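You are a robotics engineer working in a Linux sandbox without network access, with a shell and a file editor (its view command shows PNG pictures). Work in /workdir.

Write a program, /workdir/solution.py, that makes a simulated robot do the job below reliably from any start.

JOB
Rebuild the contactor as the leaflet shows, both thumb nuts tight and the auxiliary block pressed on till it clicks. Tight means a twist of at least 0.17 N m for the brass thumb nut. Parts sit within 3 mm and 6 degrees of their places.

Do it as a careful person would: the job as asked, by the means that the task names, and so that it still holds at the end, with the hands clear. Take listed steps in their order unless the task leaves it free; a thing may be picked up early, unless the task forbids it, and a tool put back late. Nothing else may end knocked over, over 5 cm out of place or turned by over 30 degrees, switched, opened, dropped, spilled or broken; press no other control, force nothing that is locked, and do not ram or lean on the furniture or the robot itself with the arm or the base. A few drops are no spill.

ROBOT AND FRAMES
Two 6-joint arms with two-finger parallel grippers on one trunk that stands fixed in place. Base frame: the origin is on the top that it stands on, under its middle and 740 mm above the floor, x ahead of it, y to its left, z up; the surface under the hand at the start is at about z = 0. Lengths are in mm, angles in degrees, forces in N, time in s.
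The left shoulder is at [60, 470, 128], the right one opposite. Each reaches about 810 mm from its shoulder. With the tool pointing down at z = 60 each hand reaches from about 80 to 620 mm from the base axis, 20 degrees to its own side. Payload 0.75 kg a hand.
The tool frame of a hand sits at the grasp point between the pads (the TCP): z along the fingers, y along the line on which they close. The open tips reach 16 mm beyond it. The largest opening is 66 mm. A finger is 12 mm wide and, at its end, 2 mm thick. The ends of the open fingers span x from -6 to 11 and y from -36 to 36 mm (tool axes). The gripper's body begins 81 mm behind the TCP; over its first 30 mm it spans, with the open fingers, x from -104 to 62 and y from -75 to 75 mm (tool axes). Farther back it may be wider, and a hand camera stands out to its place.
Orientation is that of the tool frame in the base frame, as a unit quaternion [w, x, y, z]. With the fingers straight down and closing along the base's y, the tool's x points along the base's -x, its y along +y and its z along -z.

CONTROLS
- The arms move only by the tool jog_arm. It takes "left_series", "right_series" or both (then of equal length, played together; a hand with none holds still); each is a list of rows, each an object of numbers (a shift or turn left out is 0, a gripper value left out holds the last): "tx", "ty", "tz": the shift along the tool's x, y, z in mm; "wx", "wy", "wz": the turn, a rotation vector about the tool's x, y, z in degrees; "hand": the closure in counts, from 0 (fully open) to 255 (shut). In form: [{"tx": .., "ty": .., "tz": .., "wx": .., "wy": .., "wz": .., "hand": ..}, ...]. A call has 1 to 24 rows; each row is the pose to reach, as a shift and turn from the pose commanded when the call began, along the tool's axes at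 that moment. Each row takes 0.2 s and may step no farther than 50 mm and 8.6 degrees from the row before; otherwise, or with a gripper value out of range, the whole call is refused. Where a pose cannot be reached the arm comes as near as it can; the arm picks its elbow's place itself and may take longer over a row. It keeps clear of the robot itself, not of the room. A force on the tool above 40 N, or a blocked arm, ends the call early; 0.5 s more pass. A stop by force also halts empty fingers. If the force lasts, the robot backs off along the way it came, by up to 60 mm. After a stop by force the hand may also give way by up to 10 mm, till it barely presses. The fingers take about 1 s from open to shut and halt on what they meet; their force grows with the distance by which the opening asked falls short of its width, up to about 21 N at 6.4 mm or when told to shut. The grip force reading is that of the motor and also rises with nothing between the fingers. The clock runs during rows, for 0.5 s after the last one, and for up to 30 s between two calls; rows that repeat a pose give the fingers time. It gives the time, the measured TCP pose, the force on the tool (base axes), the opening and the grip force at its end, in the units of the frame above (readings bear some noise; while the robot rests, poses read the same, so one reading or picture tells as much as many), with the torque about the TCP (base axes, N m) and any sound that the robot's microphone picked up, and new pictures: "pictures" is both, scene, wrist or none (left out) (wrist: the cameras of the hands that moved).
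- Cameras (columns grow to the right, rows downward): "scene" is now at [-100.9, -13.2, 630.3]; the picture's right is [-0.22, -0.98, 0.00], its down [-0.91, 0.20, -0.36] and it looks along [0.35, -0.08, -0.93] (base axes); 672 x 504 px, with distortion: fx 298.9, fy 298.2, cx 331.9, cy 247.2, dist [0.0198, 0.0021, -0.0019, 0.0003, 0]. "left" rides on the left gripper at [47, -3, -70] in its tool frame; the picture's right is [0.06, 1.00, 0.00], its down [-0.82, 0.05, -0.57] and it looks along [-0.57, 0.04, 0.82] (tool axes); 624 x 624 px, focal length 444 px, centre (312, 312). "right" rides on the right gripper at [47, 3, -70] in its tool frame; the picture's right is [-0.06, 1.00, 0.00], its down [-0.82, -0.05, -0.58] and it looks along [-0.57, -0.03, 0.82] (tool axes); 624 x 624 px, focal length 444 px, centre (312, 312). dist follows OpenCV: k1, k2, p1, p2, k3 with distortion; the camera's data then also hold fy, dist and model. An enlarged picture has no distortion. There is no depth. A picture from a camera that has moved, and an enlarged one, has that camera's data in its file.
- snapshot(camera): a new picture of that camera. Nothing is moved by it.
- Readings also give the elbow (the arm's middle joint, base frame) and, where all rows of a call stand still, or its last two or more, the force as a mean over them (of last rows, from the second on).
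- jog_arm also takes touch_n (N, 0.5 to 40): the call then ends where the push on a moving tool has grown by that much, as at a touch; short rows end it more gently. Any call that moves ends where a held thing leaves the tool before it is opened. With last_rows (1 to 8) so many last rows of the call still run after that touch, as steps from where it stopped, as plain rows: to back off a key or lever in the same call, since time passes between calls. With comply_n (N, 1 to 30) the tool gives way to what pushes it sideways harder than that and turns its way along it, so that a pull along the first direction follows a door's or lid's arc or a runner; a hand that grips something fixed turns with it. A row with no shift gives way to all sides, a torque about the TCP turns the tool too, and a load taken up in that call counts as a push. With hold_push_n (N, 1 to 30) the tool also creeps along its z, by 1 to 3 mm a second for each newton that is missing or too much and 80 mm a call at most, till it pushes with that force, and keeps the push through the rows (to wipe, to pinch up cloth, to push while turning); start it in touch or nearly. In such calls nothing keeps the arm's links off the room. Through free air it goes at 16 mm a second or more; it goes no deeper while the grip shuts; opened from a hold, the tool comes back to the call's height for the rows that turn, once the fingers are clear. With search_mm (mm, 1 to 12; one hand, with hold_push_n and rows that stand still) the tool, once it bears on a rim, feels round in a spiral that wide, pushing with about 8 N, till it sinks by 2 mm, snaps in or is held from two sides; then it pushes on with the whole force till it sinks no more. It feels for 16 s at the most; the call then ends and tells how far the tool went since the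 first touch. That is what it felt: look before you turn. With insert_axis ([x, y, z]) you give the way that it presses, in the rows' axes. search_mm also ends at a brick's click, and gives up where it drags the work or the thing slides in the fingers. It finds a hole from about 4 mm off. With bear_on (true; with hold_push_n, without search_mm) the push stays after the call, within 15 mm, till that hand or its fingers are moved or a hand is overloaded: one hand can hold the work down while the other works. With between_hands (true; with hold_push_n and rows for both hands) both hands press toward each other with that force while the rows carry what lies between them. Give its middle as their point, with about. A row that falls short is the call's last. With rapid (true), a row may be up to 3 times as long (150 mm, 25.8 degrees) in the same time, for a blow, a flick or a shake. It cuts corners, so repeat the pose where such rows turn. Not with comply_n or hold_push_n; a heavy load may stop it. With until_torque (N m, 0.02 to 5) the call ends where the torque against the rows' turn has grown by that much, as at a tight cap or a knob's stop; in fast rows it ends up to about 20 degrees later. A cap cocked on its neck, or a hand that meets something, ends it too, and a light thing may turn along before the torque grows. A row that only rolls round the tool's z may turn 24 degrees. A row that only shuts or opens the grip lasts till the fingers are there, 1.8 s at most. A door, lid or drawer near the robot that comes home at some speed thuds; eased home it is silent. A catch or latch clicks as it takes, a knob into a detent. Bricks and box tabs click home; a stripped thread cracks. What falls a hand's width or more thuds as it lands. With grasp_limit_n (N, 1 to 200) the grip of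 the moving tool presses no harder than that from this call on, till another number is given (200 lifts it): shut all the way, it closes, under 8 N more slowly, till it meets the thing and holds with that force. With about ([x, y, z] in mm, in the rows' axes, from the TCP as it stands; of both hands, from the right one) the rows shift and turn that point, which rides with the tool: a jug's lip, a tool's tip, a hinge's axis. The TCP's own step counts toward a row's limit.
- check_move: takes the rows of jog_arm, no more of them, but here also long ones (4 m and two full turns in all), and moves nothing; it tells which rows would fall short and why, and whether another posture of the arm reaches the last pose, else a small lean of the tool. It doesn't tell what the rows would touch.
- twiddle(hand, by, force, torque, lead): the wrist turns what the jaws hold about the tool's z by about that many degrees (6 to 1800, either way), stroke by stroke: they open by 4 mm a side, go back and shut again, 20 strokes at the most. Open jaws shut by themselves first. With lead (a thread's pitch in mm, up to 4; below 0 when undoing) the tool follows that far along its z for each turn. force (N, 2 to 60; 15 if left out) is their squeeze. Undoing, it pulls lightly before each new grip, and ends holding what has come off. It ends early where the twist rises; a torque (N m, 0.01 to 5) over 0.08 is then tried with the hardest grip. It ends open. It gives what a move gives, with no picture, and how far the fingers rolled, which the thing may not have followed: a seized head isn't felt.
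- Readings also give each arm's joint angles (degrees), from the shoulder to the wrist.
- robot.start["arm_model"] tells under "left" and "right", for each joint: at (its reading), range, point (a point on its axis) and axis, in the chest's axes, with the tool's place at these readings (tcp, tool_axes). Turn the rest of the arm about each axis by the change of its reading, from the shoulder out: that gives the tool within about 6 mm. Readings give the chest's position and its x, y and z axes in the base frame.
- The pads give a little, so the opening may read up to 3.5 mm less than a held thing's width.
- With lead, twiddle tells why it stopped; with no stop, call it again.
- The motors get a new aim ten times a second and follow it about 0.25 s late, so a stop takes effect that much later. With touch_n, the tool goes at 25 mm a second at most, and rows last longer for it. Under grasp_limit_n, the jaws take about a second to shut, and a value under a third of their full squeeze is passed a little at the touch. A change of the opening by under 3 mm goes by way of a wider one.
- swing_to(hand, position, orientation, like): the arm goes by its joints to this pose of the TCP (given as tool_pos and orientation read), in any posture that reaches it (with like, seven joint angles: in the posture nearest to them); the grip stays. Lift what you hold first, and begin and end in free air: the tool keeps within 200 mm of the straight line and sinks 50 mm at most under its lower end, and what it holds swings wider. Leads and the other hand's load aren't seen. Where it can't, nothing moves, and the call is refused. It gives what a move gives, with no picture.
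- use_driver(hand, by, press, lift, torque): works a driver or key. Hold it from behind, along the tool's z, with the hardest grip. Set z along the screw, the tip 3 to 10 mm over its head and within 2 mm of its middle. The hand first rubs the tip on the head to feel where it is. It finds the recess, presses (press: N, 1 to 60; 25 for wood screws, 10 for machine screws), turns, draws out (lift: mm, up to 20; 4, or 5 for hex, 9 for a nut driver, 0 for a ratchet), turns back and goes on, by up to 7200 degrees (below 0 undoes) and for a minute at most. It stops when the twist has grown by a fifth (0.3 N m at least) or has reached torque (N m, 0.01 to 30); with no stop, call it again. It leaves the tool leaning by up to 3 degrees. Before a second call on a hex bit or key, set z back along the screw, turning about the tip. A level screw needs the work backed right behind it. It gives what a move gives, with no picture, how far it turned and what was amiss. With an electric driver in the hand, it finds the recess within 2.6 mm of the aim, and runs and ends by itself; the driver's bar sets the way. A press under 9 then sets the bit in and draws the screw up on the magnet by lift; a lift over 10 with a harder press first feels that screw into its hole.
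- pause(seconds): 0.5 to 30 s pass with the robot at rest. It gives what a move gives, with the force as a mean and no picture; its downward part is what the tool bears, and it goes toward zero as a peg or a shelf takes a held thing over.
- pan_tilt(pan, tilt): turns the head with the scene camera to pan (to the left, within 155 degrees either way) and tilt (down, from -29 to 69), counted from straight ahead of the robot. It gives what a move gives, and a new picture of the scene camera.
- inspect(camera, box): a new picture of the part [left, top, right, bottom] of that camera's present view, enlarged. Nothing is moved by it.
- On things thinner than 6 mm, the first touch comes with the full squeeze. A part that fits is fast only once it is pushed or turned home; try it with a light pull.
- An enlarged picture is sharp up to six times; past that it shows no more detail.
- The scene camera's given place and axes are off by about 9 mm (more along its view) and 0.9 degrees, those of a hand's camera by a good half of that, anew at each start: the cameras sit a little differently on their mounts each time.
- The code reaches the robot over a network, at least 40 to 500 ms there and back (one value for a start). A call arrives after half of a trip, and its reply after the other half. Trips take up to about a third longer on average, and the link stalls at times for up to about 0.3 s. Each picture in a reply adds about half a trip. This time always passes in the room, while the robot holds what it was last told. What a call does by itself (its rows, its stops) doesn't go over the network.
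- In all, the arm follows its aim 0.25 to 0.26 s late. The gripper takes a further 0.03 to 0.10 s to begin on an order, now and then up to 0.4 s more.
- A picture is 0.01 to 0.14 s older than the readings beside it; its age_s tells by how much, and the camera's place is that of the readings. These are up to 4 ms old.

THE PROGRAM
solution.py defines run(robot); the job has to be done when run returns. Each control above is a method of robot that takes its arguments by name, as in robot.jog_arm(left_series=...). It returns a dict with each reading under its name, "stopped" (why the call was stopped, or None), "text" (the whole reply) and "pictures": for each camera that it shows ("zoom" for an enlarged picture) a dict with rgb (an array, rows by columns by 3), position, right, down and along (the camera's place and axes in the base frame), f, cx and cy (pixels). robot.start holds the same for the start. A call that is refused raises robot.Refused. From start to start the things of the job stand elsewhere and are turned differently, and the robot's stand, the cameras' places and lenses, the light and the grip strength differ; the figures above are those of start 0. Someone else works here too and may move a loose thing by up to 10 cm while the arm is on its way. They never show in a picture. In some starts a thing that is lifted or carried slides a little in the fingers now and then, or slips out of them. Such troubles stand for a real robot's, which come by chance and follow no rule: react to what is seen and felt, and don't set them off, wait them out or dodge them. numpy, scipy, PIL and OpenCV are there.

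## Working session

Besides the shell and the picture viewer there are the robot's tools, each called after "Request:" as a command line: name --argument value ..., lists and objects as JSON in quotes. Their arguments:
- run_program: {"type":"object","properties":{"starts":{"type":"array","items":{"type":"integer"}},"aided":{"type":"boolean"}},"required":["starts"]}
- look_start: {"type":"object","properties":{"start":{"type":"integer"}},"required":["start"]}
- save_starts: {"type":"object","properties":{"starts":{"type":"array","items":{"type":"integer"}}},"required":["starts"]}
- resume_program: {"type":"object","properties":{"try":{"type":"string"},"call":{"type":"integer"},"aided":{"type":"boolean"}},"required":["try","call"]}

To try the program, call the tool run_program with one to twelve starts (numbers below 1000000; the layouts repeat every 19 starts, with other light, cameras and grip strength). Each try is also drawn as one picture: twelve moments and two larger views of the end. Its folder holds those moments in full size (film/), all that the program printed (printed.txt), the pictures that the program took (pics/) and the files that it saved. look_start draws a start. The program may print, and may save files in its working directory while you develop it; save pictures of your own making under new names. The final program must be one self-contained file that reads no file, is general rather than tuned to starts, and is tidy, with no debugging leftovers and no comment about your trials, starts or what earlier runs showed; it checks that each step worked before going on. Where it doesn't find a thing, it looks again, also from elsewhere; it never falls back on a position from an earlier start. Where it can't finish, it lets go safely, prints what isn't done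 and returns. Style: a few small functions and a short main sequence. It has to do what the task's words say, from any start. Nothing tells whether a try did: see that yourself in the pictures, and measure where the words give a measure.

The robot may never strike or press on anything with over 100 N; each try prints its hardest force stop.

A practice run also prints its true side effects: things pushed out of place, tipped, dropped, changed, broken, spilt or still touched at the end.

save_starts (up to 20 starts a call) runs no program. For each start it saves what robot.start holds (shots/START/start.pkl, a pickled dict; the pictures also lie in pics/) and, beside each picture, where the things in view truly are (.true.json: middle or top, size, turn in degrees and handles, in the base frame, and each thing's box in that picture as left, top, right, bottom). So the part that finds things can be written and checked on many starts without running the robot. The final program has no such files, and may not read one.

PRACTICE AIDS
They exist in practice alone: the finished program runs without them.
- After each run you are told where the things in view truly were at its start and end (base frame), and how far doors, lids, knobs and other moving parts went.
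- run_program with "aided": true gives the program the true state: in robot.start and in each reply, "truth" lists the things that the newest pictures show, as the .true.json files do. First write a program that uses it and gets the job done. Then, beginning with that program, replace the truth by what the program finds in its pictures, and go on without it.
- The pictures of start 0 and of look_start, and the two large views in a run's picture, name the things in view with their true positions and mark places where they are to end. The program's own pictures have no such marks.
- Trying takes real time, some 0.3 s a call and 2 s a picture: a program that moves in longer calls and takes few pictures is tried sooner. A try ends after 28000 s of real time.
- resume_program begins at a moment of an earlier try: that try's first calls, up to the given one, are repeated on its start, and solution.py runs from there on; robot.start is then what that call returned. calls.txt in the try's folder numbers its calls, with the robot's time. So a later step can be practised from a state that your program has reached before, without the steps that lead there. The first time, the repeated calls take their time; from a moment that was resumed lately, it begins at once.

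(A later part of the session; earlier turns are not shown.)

```bash
cd /workdir; grep -A12 "the coil is not where" runs/036_start27/printed.txt runs/038_start34/printed.txt | grep -c . ; for r in 036_start27 038_start34; do awk '/===== coil/{f=1} /===== arm/{f=0} f' runs/$r/printed.txt | grep -E "lies|sighted" | cut -c1-150; done; ls runs/039_start19/pics | grep -E "^(13[0-3]|17[8-9]|180)_.*png"; ls runs/039_start20/pics | grep -E "^(13[0-9]|14[0-9])_.*png"; ls runs/039_start22/pics | grep -E "^(12[6-9]|13[0-9]|14[0-3])_.*png"; ls runs/039_start*/ex_*.pkl | wc -l; cat dev/t_ex.py
```

```text
27
 119 sighted 0.61 [ 99.2  274.84   8.99   0.     0.    70.79]
 119 lies [(93, 0.63, (0, 0), 1), (79, 0.61, (0, 180), 1), (8, 0.42, (0, 180), 3)]
 113 sighted 0.7 [ 78.12 297.78  10.08   0.     0.    85.18]
 113 lies [(111, 0.7, (0, 0), 1), (93, 0.68, (0, 180), 1), (17, 0.47, (0, 180), 9)]
179_scene.png
135_left.png
138_scene.png
143_scene.png
144_zoom.png
145_zoom.png
146_zoom.png
147_zoom.png
148_zoom.png
149_zoom.png
132_left.png
136_scene.png
141_scene.png
142_zoom.png
143_zoom.png
28
import sys,glob
sys.argv=sys.argv[1:]
sys.path.insert(0,'/workdir')
import solution as S
from solution import *
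import pickle,time
S._SAVE=False; _note=S.note
LAST={}
S.note=lambda l,*a: LAST.__setitem__(l,a)
for f in sys.argv:
    d=pickle.load(open(f,'rb'))
    e=d['eye']; view=View(dict(rgb=d['rgb'],f=d['f'],cx=d['centre'][0]+.5,cy=d['centre'][1]+.5,position=e[:3,3],right=e[:3,0],down=e[:3,1],along=e[:3,2]))
    view.eye,view.doubt,view.hidden=e,d['doubt'],[(Shape(s),a) for s,a in d['hidden']]
    others=[Part(k,T,l) for k,T,l in d['others']]; part=Part(d['kind'],d['T'])
    t0=time.time()
    for score,s in sightings(view,part,[d['T'][:3,3]],others)[:1]:
        part.pose=s
        if score>.3 and apart(s,d['T'])<40:
            ok=make_out(view,part,others); real=any(norm(np.array(t['centre'][:2])-s[:2,3])<12 and t['centre'][2]<40 for t in d['truth'])
            if ok or real: print(f[-22:],d['kind'],'REAL' if real else 'false',ok,round(float(score),2),LAST['lies'][0][:2],six(part.pose)[2].round())
```

```bash
cd /workdir && wc -l dev/p*.py && cat dev/p6_job.py
```

```text
   74 dev/p0_head.py
   88 dev/p1_solid.py
   83 dev/p2_parts.py
  231 dev/p3_vision.py
  280 dev/p4_arm.py
   71 dev/p5_scene.py
  576 dev/p6_job.py
   19 dev/p7_run.py
 1422 total


# ---------------------------------------------------------------- the job

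# How a part is held: the fingertips' height over its foot (below 0: till they touch the board),
# its width between the pads, and the hand's turn against it.
GRIPS = dict(base=(0, 0, 0), core=(17, 13.9, 90), coil=(8, 48, 0), armature=(20, 12.9, 0), deck=(-1.5, 55.6, 0),
             bridge=(-1.5, 33.9, 0), hood=(5, 43, 0), nut=(7.5, 23, 0), block=(10, 41.4, 0))
# Where it is put: the part that guides it, the height of its foot, how far it slides on, the push in N,
# how far over its seat it may be let go, and the tilt that it may have there.
SEATS = dict(core=("base", 13, 6.5, 10, 4, 3.5), coil=("core", 25, 24, 10, 5, 3.5),
             armature=("base", 53, 16.5, 10, 5, 3.5), deck=("base", 70, 43, 10, 5, 2),
             bridge=("armature", 85.6, 8.7, 6, 5, 6), hood=("deck", 80, 33, 10, 2.6, 1.5),
             nut=("base", 107.3, 5.7, 5, 3.2, 6), block=("hood", 102.2, 5.5, 14, 0, 6))
# The leaflet's steps: each part and its place along the contactor.
STEPS = ([("core", 0), ("coil", 0), ("armature", 0), ("deck", 0)] + [("bridge", x) for x in POSTS] + [("hood", 0)]
         + [("nut", x) for x in STUDS] + [("block", 0)])
# The ways in which a fallen part may lie, as its turn and its tip.
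UPRIGHT, ON_END, ON_FACE, UPSIDE_DOWN = (0, 0), (0, -90), (90, -90), (0, 180)
LIES = dict(core=[ON_FACE], armature=[ON_FACE], bridge=[ON_END], nut=[ON_END, UPSIDE_DOWN],
            coil=[ON_END, ON_FACE, UPSIDE_DOWN], block=[ON_END, ON_FACE, UPSIDE_DOWN])
NECKS = dict(core=(26, 13.9), armature=(26, 8.9))  # the height and width at which a long part is held when fallen
SMALL, BROAD = ("bridge", "nut", "block"), ("deck", "hood")
NUT_SEAT, NUT_PITCH, NUT_GAP, TIGHT, STROKE = 102.2, 0.8, 36, 0.17, 190
TUGS = (29, 23, 35) + (47, 39, 43) * 3  # the strokes that tighten a nut, in degrees
DEPTHS = [pose((0, 0, z)) for z in (-8, -4, 4, 8)]  # jumps for a fit whose height is in doubt
PERCHES = [pose((0, 0, z), (0, turn, 0)) for z in (0, 4, 8) for turn in (-5, 0, 5)]  # for a part stuck over its seat
TRIES = [(0, 0), (0, 0), (0, 1), (0, -1), (1, 0), (-1, 0)]  # where beside its seat a part is aimed
LOOKOUTS = [(x, y, 5) for x in (60, 150, 240) for y in (-300, -150, 0, 150, 300) if np.hypot(x, y) > 130]


class Part:
    def __init__(self, kind, T, lie=UPRIGHT):
        self.kind, self.clicked, self.lost = kind, False, False
        self.lay(T, lie)

    def lay(self, T, lie):
        self.pose, self.lie, self.shape, self.aside = T, lie, SHAPES[self.kind], 0
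        self.tips, self.width, self.turn = GRIPS[self.kind]
        self.round = self.kind == "nut" and lie != ON_END
        if lie != UPRIGHT:
            middle, self.shape = self.shape.middle[2], self.shape.tipped(*lie)
            neck, self.width = NECKS.get(self.kind, (middle, 2 * self.shape.high[1]))
            self.tips, self.aside, self.turn = self.shape.middle[2] - 7, middle - neck, 0

    def hold(self, lean=0, flip=np.eye(4)):
        """The pose, in the part's frame, of a tool that holds it."""
        height = max(self.tips, -1.5 + 11 * abs(np.sin(np.radians(lean))))
        tips = pose((self.aside, 0, height), (0, 0, self.turn)) @ flip @ DOWN
        return tips @ pose(turn=(0, lean, 0)) @ pose((-2.5, 0, -FINGER_TIP))

    def flips(self):
        """The turns about its axis after which it is held or seated just as well."""
        return [pose(turn=(0, 0, turn)) for turn in range(0, 360, 10 if self.round else 180)]

    def guises(self):
        """Copies of the part in each way that it may lie, with the turns that make it look different."""
        for lie in [UPRIGHT] + LIES.get(self.kind, []):
            guise = Part(self.kind, self.pose, lie)
            yield guise, [0] if guise.round else range(0, 360 if lie[1] == -90 else 180, 12)


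def strain(arm, part, T):
    """How ill a pose of the tool suits the arm: the elbow far back, the arm stretched, or the wrist rolled far."""
    wrist = arm.to_wrist(T)
    roll = abs(wrap(yaw_of(T) - (180 if part.turn else yaw_to(T[:3, 3], arm.points[0]))))
    return (max(200 - norm(wrist[:2]), 0) + 2 * max(norm(wrist) - EASY_REACH, 0)
            + roll * (0.15 if part.round and roll < 130 else 2))


def within_reach(T):
    """Whether a hand can go over a place and keep clear of the head's mast and the leaflet."""
    return norm(T[:2, 3]) > 90 and T[0, 3] < 310


def group(parts):
    return [(part.shape, inv(parts[0].pose) @ part.pose) for part in parts]


def bodies_in(view, parts):
    return [(part.shape, inv(view.eye) @ part.pose) for part in parts]


def find(view, parts, sigma, others=(), jumps=()):
    """Fits parts that belong together. Gives the first one's pose in the camera's frame, its covariance
    and the quality of the fit."""
    prior = inv(view.eye) @ parts[0].pose
    over = adjoint(inv(prior))
    doubt = spread(sigma) + over @ view.doubt @ over.T
    turns = np.sqrt(doubt[5, 5]) * np.array([-1, 0, 1]) if doubt[5, 5] > 4 else [0]
    starts = [prior @ pose(turn=(0, 0, turn)) for turn in turns]
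    others = view.hidden + bodies_in(view, [part for part in others if part not in parts])
    return track(view, group(parts), prior, doubt, others, jumps, starts)


def sightings(view, part, places, others):
    """Where a part shows around these places, however it lies: (score, pose), best first."""
    return distinct([hit for guise, turns in part.guises() for hit in
                     search(view, group([guise]), places, turns, bodies_in(view, others))], 3)


def make_out(view, part, others):
    """Tells how a part lies that has been sighted: the lie that accounts for the most edges wins.
    False if none of them is convincing."""
    fits, bodies = [], bodies_in(view, others)
    for guise, turns in part.guises():
        for turn in range(0, max(turns) + 1, 90):
            guise.pose = part.pose @ pose(turn=(0, 0, turn))
            T, _, quality = find(view, [guise], [5, 5, 4, 6, 6, 5], others, DEPTHS)
            count = Outline(view, group([guise]), T, view.hidden + bodies).weight.sum()
            score = quality * tint_match(view, [(guise.shape, T)], view.hidden + bodies)
            fits.append((count * (quality - 0.4), score, view.eye @ T, guise.lie))
    note("lies", [(round(a), round(b, 2), d, round(tilt_of(c))) for a, b, c, d in sorted(fits, key=lambda fit: -fit[0])[:3]])
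    _, score, T, lie = max(fits, key=lambda fit: fit[0])
    if score < (0.45 if part.kind in SMALL else 0.52) or T[2, 3] < -4:
        return False
    part.lay(T if tilt_of(T) > 7 else level(T), lie)
    return True


class Job:
    def __init__(self, robot):
        self.robot = robot
        self.arms = [Arm(robot, side) for side in ("left", "right")]
        self.base, self.built, self.loose, self.overview = None, [], [], None

    def nearest_arm(self, *poses):
        return min(self.arms, key=lambda arm: max(map(arm.reach, poses)))

    def all_but(self, part):
        return [other for other in self.built + self.loose if other is not part]

    # Seeing

    def survey(self):
        """Finds the contactor's base and the loose parts from the head, with the arms out of the way."""
        for arm in self.arms:
            arm.move(shifted(arm.pose, (220 - arm.pose[0, 3], 0, max(240 - arm.pose[2, 3], 0))))
            arm.go_home()
        wanted = ["base"] + [kind for kind, _ in STEPS]
        for pan in PANS:
            view = self.overview = overview(self.robot, pan)
            for kind in dict.fromkeys(wanted):
                hits = search(view, [(SHAPES[kind], np.eye(4))], TABLE, [0] if kind == "nut" else range(0, 180, 12),
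                              bodies_in(view, self.loose))
                note("search", kind, [(round(float(score), 2), six(T)[[0, 1, 2, 5]]) for score, T in hits[:4]])
                for _, T in [hit for hit in hits if hit[0] > 0.48][:wanted.count(kind)]:
                    self.loose.append(Part(kind, T))
                    wanted.remove(kind)
            if not wanted:
                break
        if "base" in wanted:
            raise Trouble("the contactor's base was not found")
        self.base = next(part for part in self.loose if part.kind == "base")
        self.base.pose[2, 3] = 0
        if any(part.kind == "nut" and (inv(self.base.pose) @ part.pose)[0, 3] < 0 for part in self.loose):
            self.base.pose = self.base.pose @ pose(turn=(0, 0, 180))  # so that the far stud gets the first nut
        self.loose.remove(self.base)
        self.built.append(self.base)
        for arm in self.arms:
            arm.spots = [part.pose[:2, 3] for part in self.loose
                         if part.kind not in SMALL and self.nearest_arm(part.pose) is arm]
        for kind in wanted:
            self.loose.append(Part(kind, np.eye(4)))
            self.loose[-1].lost = True

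    def find_contactor(self):
        """Looks from the head whether the contactor has been moved."""
        self.overview = overview(self.robot, 0)
        for score, T in search(self.overview, group(self.built), TABLE, range(0, 180, 12))[:1]:
            note("search base", score, inv(self.base.pose) @ T)
            change = inv(self.base.pose) @ T
            change = pose((*change[:2, 3], 0), (0, 0, wrap(yaw_of(change), 180)))
            if score > 0.48 and norm(six(change)) > 6:
                self.move_contactor(change)

    def move_contactor(self, change):
        change = self.base.pose @ change @ inv(self.base.pose)
        for part in self.built:
            part.pose = change @ part.pose

    def see_contactor(self, arm, view, others=(), jumps=()):
        """Sets the arm's pose right by where its camera sees the contactor. What the arm's errors
        can't account for is put down to the base having slid."""
        T, cov, quality = find(view, self.built, [3, 3, 0.01, 0.01, 0.01, 1.8], others, jumps)
        if quality < 0.4:
            raise Trouble("the contactor is not where it was")
        prior = inv(view.eye) @ self.base.pose
        miss, over = six(inv(prior) @ T), adjoint(inv(prior))
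        doubt, slid = over @ view.doubt @ over.T + cov, spread([0.3, 0.3, 0, 0, 0, 0.15])
        note("chi", miss @ np.linalg.solve(doubt + slid, miss))
        if miss @ np.linalg.solve(doubt + slid, miss) > 25:
            slid *= 400
        slide = slid @ np.linalg.solve(doubt + slid, miss)
        self.move_contactor(pose(slide[:3], slide[3:]))
        arm.learn(view, self.base.pose @ inv(T), adjoint(T) @ cov @ adjoint(T).T)

    def see_held(self, arm, view):
        """Measures how the part lies in the fingers, between which it may slide and swing."""
        part, pads = arm.held, inv(arm.load) @ pose((0, 0, FINGER_TIP - 5))
        doubt = adjoint(pads) @ spread([1.5, 1, 2.5, 1.5, 3, 1.5]) @ adjoint(pads).T
        jumps = [pads @ pose((0, 0, z), (0, turn, 0)) @ inv(pads)
                 for z in (-1.5, 1.5, 4) for turn in (-12, -6, -2, 2, 6, 12)]
        T, _, quality = track(view, group([part]), inv(arm.mount) @ arm.load, doubt, view.hidden, jumps)
        if quality > 0.25:
            arm.load = arm.mount @ T
        part.pose = arm.pose @ arm.load
        note("load", arm.opening, arm.load @ arm.hold)

    def see_part(self, view, part, sigma, jumps=()):
        T, _, quality = find(view, [part], sigma, self.built + self.loose, jumps)
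        if quality < 0.33:
            raise Trouble(f"the {part.kind} is not where it was")
        part.pose = view.eye @ T

    def get_bearings(self, arm):
        """Looks at the contactor from a few sides, which shows how far the arm's readings are off."""
        T = pose(self.base.pose[:3, 3], (0, 0, yaw_to(self.base.pose[:3, 3], arm.points[0])))
        for shift, turn in (((55, 0, 185), 0), ((30, 40, 165), 25), ((30, -40, 150), -25)):
            arm.move(T @ pose(shift, (0, 0, turn)) @ DOWN)
            self.see_contactor(arm, arm.look())
        arm.go_home()
        note("errors", arm.errors)

    # Picking and placing

    def seat_of(self, kind, along):
        """The pose in which a part is put down, in the base's frame."""
        guide, height, *_ = SEATS[kind]
        guide = inv(self.base.pose) @ next(part.pose for part in self.built if part.kind == guide)
        return level(guide) @ pose((along * np.sign(guide[0, 0]), 0, height - guide[2, 3]))

    def crowding(self, T):
        """How deep the hand would be in the room that the contactor, the head's mast and the leaflet take."""
        body = carry(T, HAND_BODY)
        near = carry(inv(self.base.pose), body)
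        return max(0, ((75, 48, CLEAR) - np.c_[abs(near[:, :2]), near[:, 2]]).min(1).max(),
                   45 - norm(body[:, :2]).min(), body[:, 0].max() - 345)

    def stud_in_way(self, T):
        """Whether the fingers would meet a stud as they shut on a nut that lies on the hood."""
        studs = carry(inv(T) @ self.base.pose, [(x, 0, 113) for x in STUDS])
        return ((abs(studs[:, 0] - 2.5) < 14) & (abs(abs(studs[:, 1]) - 15) < 10) & (studs[:, 2] < 25)).any()

    def best_hold(self, arm, part, seat=None):
        """The hold that suits the arm best, both at the part and over the seat that it is meant for."""
        target = part.pose if seat is None else self.base.pose @ seat
        targets = [raised(target, CLEAR - target[2, 3]) @ flip for flip in part.flips()[::4 if part.round else 1]]

        def cost(lean, flip):
            hold = part.hold(lean, flip)
            return (abs(lean) + strain(arm, part, part.pose @ hold) + 20 * self.crowding(part.pose @ hold)
                    + 300 * self.stud_in_way(part.pose @ hold) + min(strain(arm, part, T @ hold) for T in targets))

        leans = [0] if part.turn else range(-15, 21, 5)
        way = min([(lean, flip) for lean in leans for flip in part.flips()], key=lambda way: cost(*way))
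        note("lean", way[0])
        return part.hold(*way)

    def travel(self, arm, goal):
        """Goes to a pose: over the top of the contactor if that is near the way,
        and without turning the hand close to the arm's own foot."""
        first, last = (shifted(T, max(NEAR_FOOT - arm.reach(T), 0) * arm.outward(T)) for T in (arm.pose, goal))
        if norm(np.linspace(first[:2, 3], last[:2, 3], 20) - self.base.pose[:2, 3]).min() < 120:
            first = raised(first, max(CLEAR + 40 - first[2, 3], 0))
            last = raised(last, CLEAR + 40 - last[2, 3]) if last[2, 3] < CLEAR + 30 else last
        for T, end in ((first, arm.pose), (last, goal)):
            if norm(T[:3, 3] - end[:3, 3]) > 2:
                arm.move(T)
        arm.move(goal)

    def pick(self, arm, part, hold):
        self.travel(arm, arm.off_foot(raised(part.pose @ hold, 55)))
        self.see_part(arm.look(), part, [5, 5, 5, 0.2, 0.2, 2.5], DEPTHS)
        arm.settle(arm.off_foot(raised(part.pose @ hold, part.shape.high[2] - part.tips + 12)))
< truncated 23 characters >rm.look(), part, [0.5, 0.5, 0.5, 0.2, 0.2, 1])
        arm.grip(part.width + 12)
        goal = arm.off_foot(part.pose @ hold, margin=3)
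        if not arm.sink(goal, within=3):
            arm.relax()
        note("grip", inv(arm.pose) @ part.pose @ hold, arm.force, apart(goal, part.pose @ hold))
        if arm.pose[2, 3] > goal[2, 3] + 5:
            raise Trouble(f"the fingers did not get down beside the {part.kind}")
        arm.grip(0)
        if apart(goal, part.pose @ hold) > 3:  # it is only nipped at its edge: draw it out and take it anew
            arm.move(shifted(arm.pose, 25 * arm.outward(goal) + (0, 0, 2)), 30)
            part.pose = shifted(part.pose, 25 * arm.outward(goal) * (arm.opening > part.width / 2))
            self.let_go(arm, 60)
            raise Trouble(f"the {part.kind} lay too near the arm's foot")
        if abs(arm.opening - part.width) > 2.5:
            raise Trouble(f"the {part.kind} is not between the fingers")
        arm.held, arm.hold, arm.held_width, arm.picked_at = part, hold, arm.opening, part.pose
        arm.load = inv(arm.pose) @ part.pose
        arm.load[1, 3] = 0
        arm.draw_up(12)
        arm.move(arm.off_foot(raised(arm.pose, 38)), 60)
        self.see_held(arm, arm.look())

    def put_down(self, arm, spot, tipped=np.eye(4)):
        """Lowers the held part onto a free spot of a board till it touches, and lets go."""
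        part = arm.held
        ways = part.flips() if part.lie[1] != -90 and tilt_of(tipped) < 45 else [tipped]
        goal = min([spot @ way @ inv(arm.load) for way in ways], key=lambda T: strain(arm, part, T))
        goal = raised(goal, spot[2, 3] - carry(goal @ arm.load, part.shape.corners)[:, 2].min())
        self.travel(arm, raised(goal, 25))
        arm.sink(raised(goal, -15))
        arm.relax()
        self.let_go(arm, 60)
        part.pose = spot

    def let_go(self, arm, height=CLEAR + 25):
        if arm.shut:
            arm.grip(arm.opening + 10)
        arm.move(raised(arm.pose, 25), 40)
        arm.rise(height, 80)
        arm.grip(FULL_OPENING)

    def check_aim(self, arm, contactor=True):
        view = arm.look()
        self.see_held(arm, view)
        if contactor:
            self.see_contactor(arm, view, [arm.held])
        arm.held.pose = arm.pose @ arm.load

    def take_aim(self, arm):
        """Checks the aim, and that the part is still held well enough to be put in."""
        self.check_aim(arm)
        slip = six(inv(pose((0, 0, FINGER_TIP))) @ arm.load @ arm.hold @ pose((0, 0, FINGER_TIP)))
        sagged = slip[2] > 5.5 and arm.held.kind not in BROAD  # those are safer on the studs than carried back
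        if sagged or abs(slip[0]) > 5 or abs(slip[4]) > 9:
            raise Trouble(f"the {arm.held.kind} has slid in the fingers")

    def place(self, arm, part, seat):
        """Brings the held part over the contactor and lowers it onto its seat, in the base's frame."""
        (_, _, slide, push, over, _), top = SEATS[part.kind], CLEAR - seat[2, 3]
        blind = part.kind in BROAD  # they hide the contactor from the camera when right over it

        def cost(way):
            T = self.base.pose @ way @ inv(arm.load)
            return strain(arm, part, raised(T, top)) + 300 * (part.round and self.stud_in_way(T))

        seat = min([seat @ flip for flip in part.flips()], key=cost)

        def at(height, aside=(0, 0)):
            return self.base.pose @ seat @ pose((*aside, height)) @ inv(arm.load)

        self.travel(arm, shifted(at(top + 5), (0, 150 * arm.sign, 0)))
        for aside in TRIES:
            lookouts = [at(top, (0, y)) for y in ((-55, 55) if blind else (0,))]
            arm.settle(min(lookouts, key=lambda T: norm(arm.to_wrist(T))))
            self.take_aim(arm)
            if blind:
                arm.settle(at(top))
            elif top > slide + 20:
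                arm.sink(at(slide + 12))
                self.take_aim(arm)
            part.clicked = False
            arm.sink(at(slide + 4, aside), within=0.6)
            if arm.sink(at(slide - 3.5, aside), push, play=0.3, patience=3):
                arm.sink(at(-3, aside), push, play=1, patience=2)
                if part.kind == "block" and not part.clicked:
                    arm.sink(at(-5, aside), 2 * push, play=1, patience=3)
            self.check_aim(arm, not blind)
            note("seen", inv(self.base.pose @ seat) @ part.pose)
            if part.clicked if part.kind == "block" else (inv(self.base.pose @ seat) @ part.pose)[2, 3] < over:
                return
            arm.draw_up(12)
            arm.rise(at(top)[2, 3], 60)
        raise Trouble(f"the {part.kind} would not go in")

    def is_seated(self, arm, part, seat):
        """Looks whether the part shows on its seat."""
        depth = np.clip((inv(self.base.pose @ seat) @ part.pose)[2, 3], -5 * part.round, 0)
        trial = Part(part.kind, raised(self.base.pose @ seat, depth))
        view = arm.look()
        self.see_contactor(arm, view, [trial])
        T, _, quality = find(view, [trial], [1.5, 1.5, 2, 1.5, 1.5, 1.5], self.built, PERCHES)
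        miss = inv(self.base.pose @ seat) @ view.eye @ T
        note("seated", quality, miss)
        rise, tilt = 3 if part.kind in SMALL else 2, SEATS[part.kind][-1]
        if quality < 0.45 or norm(miss[:2, 3]) > 3 or miss[2, 3] > rise or tilt_of(miss) > tilt:
            return False
        part.lay(self.base.pose @ seat @ level(raised(miss, depth - miss[2, 3])), UPRIGHT)
        return part.clicked or part.kind != "block"

    def fit(self, part, along):
        """Puts a part on its seat, from wherever it has got to."""
        if part in self.built:
            self.built.remove(part)
            self.loose.append(part)
        seat, lost, part.lost = self.seat_of(part.kind, along), part.lost, True
        near = apart(part.pose, self.base.pose) < 100
        if not (lost and near and self.is_seated(self.hover(self.base.pose @ seat), part, seat)):
            if lost:
                self.find_again(part)
            for _ in range(4):
                if part.lie != UPRIGHT:
                    self.turn_over(part)
            arm = self.take_turn(part.pose, self.base.pose @ seat)
            if part.kind == "nut" and arm.reach(self.base.pose @ seat) > SURE_REACH:
                self.hand_over(arm, part)
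                arm = self.take_turn(self.base.pose @ seat)
            self.pick(arm, part, self.best_hold(arm, part, seat))
            self.place(arm, part, seat)
            self.let_go(arm)
            if not self.is_seated(arm, part, seat):
                raise Trouble(f"the {part.kind} is not on its seat")
        self.loose.remove(part)
        self.built.append(part)
        if part.kind == "nut":
            self.tighten(self.take_turn(part.pose), part)

    def hand_over(self, arm, nut):
        """Lays a nut on the hood, between its window and a free stud, where the other arm can take it."""
        first = all(part.kind != "nut" for part in self.built)
        spot = min([pose((x, 0, NUT_SEAT)) for x in (29, -29)[:1 + first]], key=lambda T: arm.reach(self.base.pose @ T))
        self.pick(arm, nut, self.best_hold(arm, nut, spot))
        self.place(arm, nut, spot)
        self.let_go(arm)
        nut.pose = level(nut.pose)

    def take_turn(self, *poses):
        """Gives the arm that is nearest to some poses, once the other one is out of the way."""
        arm = self.nearest_arm(*poses)
        for other in self.arms:
            if other is not arm:
                other.go_home()
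        return arm

    # Getting over mishaps

    def insist(self, step, *arguments):
        """Tries a step till it works. After a mishap the hands back off and the head has a new look."""
        for attempt in range(10):
            try:
                if attempt:
                    self.back_off()
                    self.find_contactor()
                return step(*arguments)
            except Trouble as trouble:
                print(f"Mishap: {trouble}.")
                _tr(self.robot, "mishap", *[getattr(part, "kind", "base") for part in arguments[:1]])
        raise Trouble("too many mishaps")

    def back_off(self):
        """Puts down what the hands hold and parks them."""
        for arm in self.arms:
            if arm.held:
                part, spot = arm.held, arm.picked_at
                arm.move(raised(arm.pose, 15), 20)
                self.put_down(arm, self.bench(arm, part) if part.kind in SMALL or spot[2, 3] > 20 else level(spot))
            elif not arm.is_home():
                self.let_go(arm, CLEAR + 40)
            arm.go_home()

    def hover(self, T):
        """Brings the nearest hand over a pose, for a look. Gives its arm."""
        arm = self.take_turn(T)
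        height = max(T[2, 3] + 80, CLEAR + 35 if apart(T, self.base.pose) < 130 else 0)
        lean = np.clip((NEAR_FOOT - arm.reach(T)) / 3.5, 0, 25)
        over = pose((*T[:2, 3], height), (0, 0, yaw_to(T[:3, 3], arm.points[0]))) @ DOWN @ pose(turn=(0, lean, 0))
        self.travel(arm, arm.off_foot(over))
        return arm

    def examine(self, part, T, wide=False):
        """Has a close look at a place. True if the part is there, and then it is known how it lies."""
        view, others = self.hover(T).look(), self.all_but(part)
        _keep(self, view, part, T)
        steps = (-80, 0, 80) if wide else (0,)
        for score, sighted in sightings(view, part, [T[:3, 3] + (x, y, 0) for x in steps for y in steps], others):
            note("sighted", score, sighted)
            if score > 0.3 and apart(sighted, T) < 40:
                part.pose = sighted
                return make_out(view, part, others)
            if score > 0.4 and wide and within_reach(sighted):
                return self.examine(part, sighted)
        return False

    def find_again(self, part):
        """Looks for a part: on the contactor if it was there, then from the head, then all over from the hands."""
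        last = part.pose
        hits = sightings(self.overview, part, TABLE, self.all_but(part))
        note("from the head", [(round(float(score), 2), six(T)[[0, 1, 2, 5]]) for score, T in hits])
        places = [(T, False) for score, T in hits if score > 0.35 and within_reach(T)]
        if apart(last, self.base.pose) < 100:
            top = max(other.pose[2, 3] + (other is not self.base) * other.shape.high[2] for other in self.built)
            places[:0] = [(last, False), (raised(last, top - last[2, 3]), False)]
        places += [(T, True) for T in sorted(map(pose, LOOKOUTS), key=lambda T: apart(T, last))]
        if not any(self.examine(part, *place) for place in places):
            part.pose = last
            raise Trouble(f"the {part.kind} is nowhere to be seen")

    def bench(self, arm, part):
        """A free spot on the arm's board, turned so that the hand has room to lean along its x."""
        others = [other for other in self.loose if other is not part]
        middle = np.mean(arm.spots, 0)

        def cost(T):
            return (sum(300 * (apart(T, other.pose) < 55) for other in others) + norm(T[:2, 3] - middle)
                    + sum(100 * (apart(T @ pose((-135, 0, 0)), other.pose) < 60) for other in others))

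        return min([pose((*spot, 10), (0, 0, yaw_to(spot, arm.points[0]) + turn * arm.sign))
                    for spot in [middle, *arm.spots] for turn in (90, -90)], key=cost)

    def turn_over(self, part):
        """Takes a fallen part to a free spot and tips it there by a quarter turn, toward upright."""
        arm = self.take_turn(part.pose)
        bench = self.bench(arm, part)
        if apart(part.pose, bench) > 20 or abs(wrap(yaw_of(part.pose) - yaw_of(bench))) > 25:
            self.pick(arm, part, self.best_hold(arm, part))
            self.put_down(arm, bench)
        self.pick(arm, part, part.hold(33))
        self.put_down(arm, level(arm.picked_at), part.hold(-47) @ arm.load)
        if not self.examine(part, part.pose):
            raise Trouble(f"the {part.kind} has rolled off")

    # Tightening

    def over_nut(self, arm, nut, tips):
        """The tool's pose at the start of a stroke, with the fingertips so far over the nut's foot."""
        yaw = yaw_to(nut.pose[:3, 3], arm.points[0]) + 65 * arm.sign + STROKE / 2
        return pose(nut.pose[:3, 3], (0, 0, yaw)) @ pose((-0.3, 0, tips + FINGER_TIP)) @ DOWN

    def see_nut(self, arm, nut):
        """Gives the height of the nut's foot. The contactor may have turned along with the nut."""
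        view, axis = arm.look(), inv(self.base.pose) @ nut.pose
        self.see_contactor(arm, view, jumps=[axis @ pose(turn=(0, 0, -turn)) @ inv(axis) for turn in range(6, 37, 6)])
        self.see_part(view, nut, [0.5, 0.5, 1, 0.1, 0.1, 0.01])
        nut.pose = level(nut.pose)
        note("nut", inv(self.base.pose) @ nut.pose, inv(self.over_nut(arm, nut, 5)) @ arm.pose, arm.slack)
        return nut.pose[2, 3]

    def straddle(self, arm, nut):
        """Brings the open fingers around the nut's head, close enough to its axis to turn it."""
        for _ in range(5):
            miss = (inv(arm.pose) @ self.over_nut(arm, nut, 5))[:3, 3]
            if abs(miss[0]) < 1.3 and abs(miss[1]) < 2 and abs(miss[2]) < 2.5:
                return
            if miss[2] < -1:
                arm.draw_up(4 - miss[2])
            arm.sink(self.over_nut(arm, nut, 5), within=0.8)
            self.see_nut(arm, nut)

    def run_down(self, arm, nut):
        """Turns a nut down its stud, stroke by stroke, till it bears on the hood."""
        for stroke in range(30):
            self.straddle(arm, nut)
            met, _ = arm.wring(STROKE, 10, NUT_GAP, until_torque=0.12)
            if not met and stroke % 3 < 2:
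                nut.pose = raised(nut.pose, -NUT_PITCH * STROKE / 360)
            elif self.see_nut(arm, nut) < NUT_SEAT + 1 and met:
                return
        raise Trouble("a nut did not run down")

    def wrench(self, arm, nut):
        """Tightens a nut in short, brisk strokes; in long or slow ones it would creep out of the pads.
        Unless it soon stands much more than the twist that is asked for, it gets all of them."""
        twists = []
        for angle in TUGS:
            self.straddle(arm, nut)
            twists.append(arm.wring(angle, 24, NUT_GAP)[1])
            self.see_nut(arm, nut)
            if len(twists) > 2 and max(twists) > 1.4 * TIGHT:
                break
        if max(twists) < TIGHT:
            raise Trouble("a nut did not get tight")
        print(f"A nut is tight: it stood {max(twists):.2f} N m.")

    def tighten(self, arm, nut):
        arm.grip(NUT_GAP)
        arm.move(shifted(self.over_nut(arm, nut, 40), (0, 120 * arm.sign, 0)))
        arm.settle(self.over_nut(arm, nut, 30))
        self.see_nut(arm, nut)
        self.run_down(arm, nut)
        self.wrench(arm, nut)
        self.let_go(arm)
```

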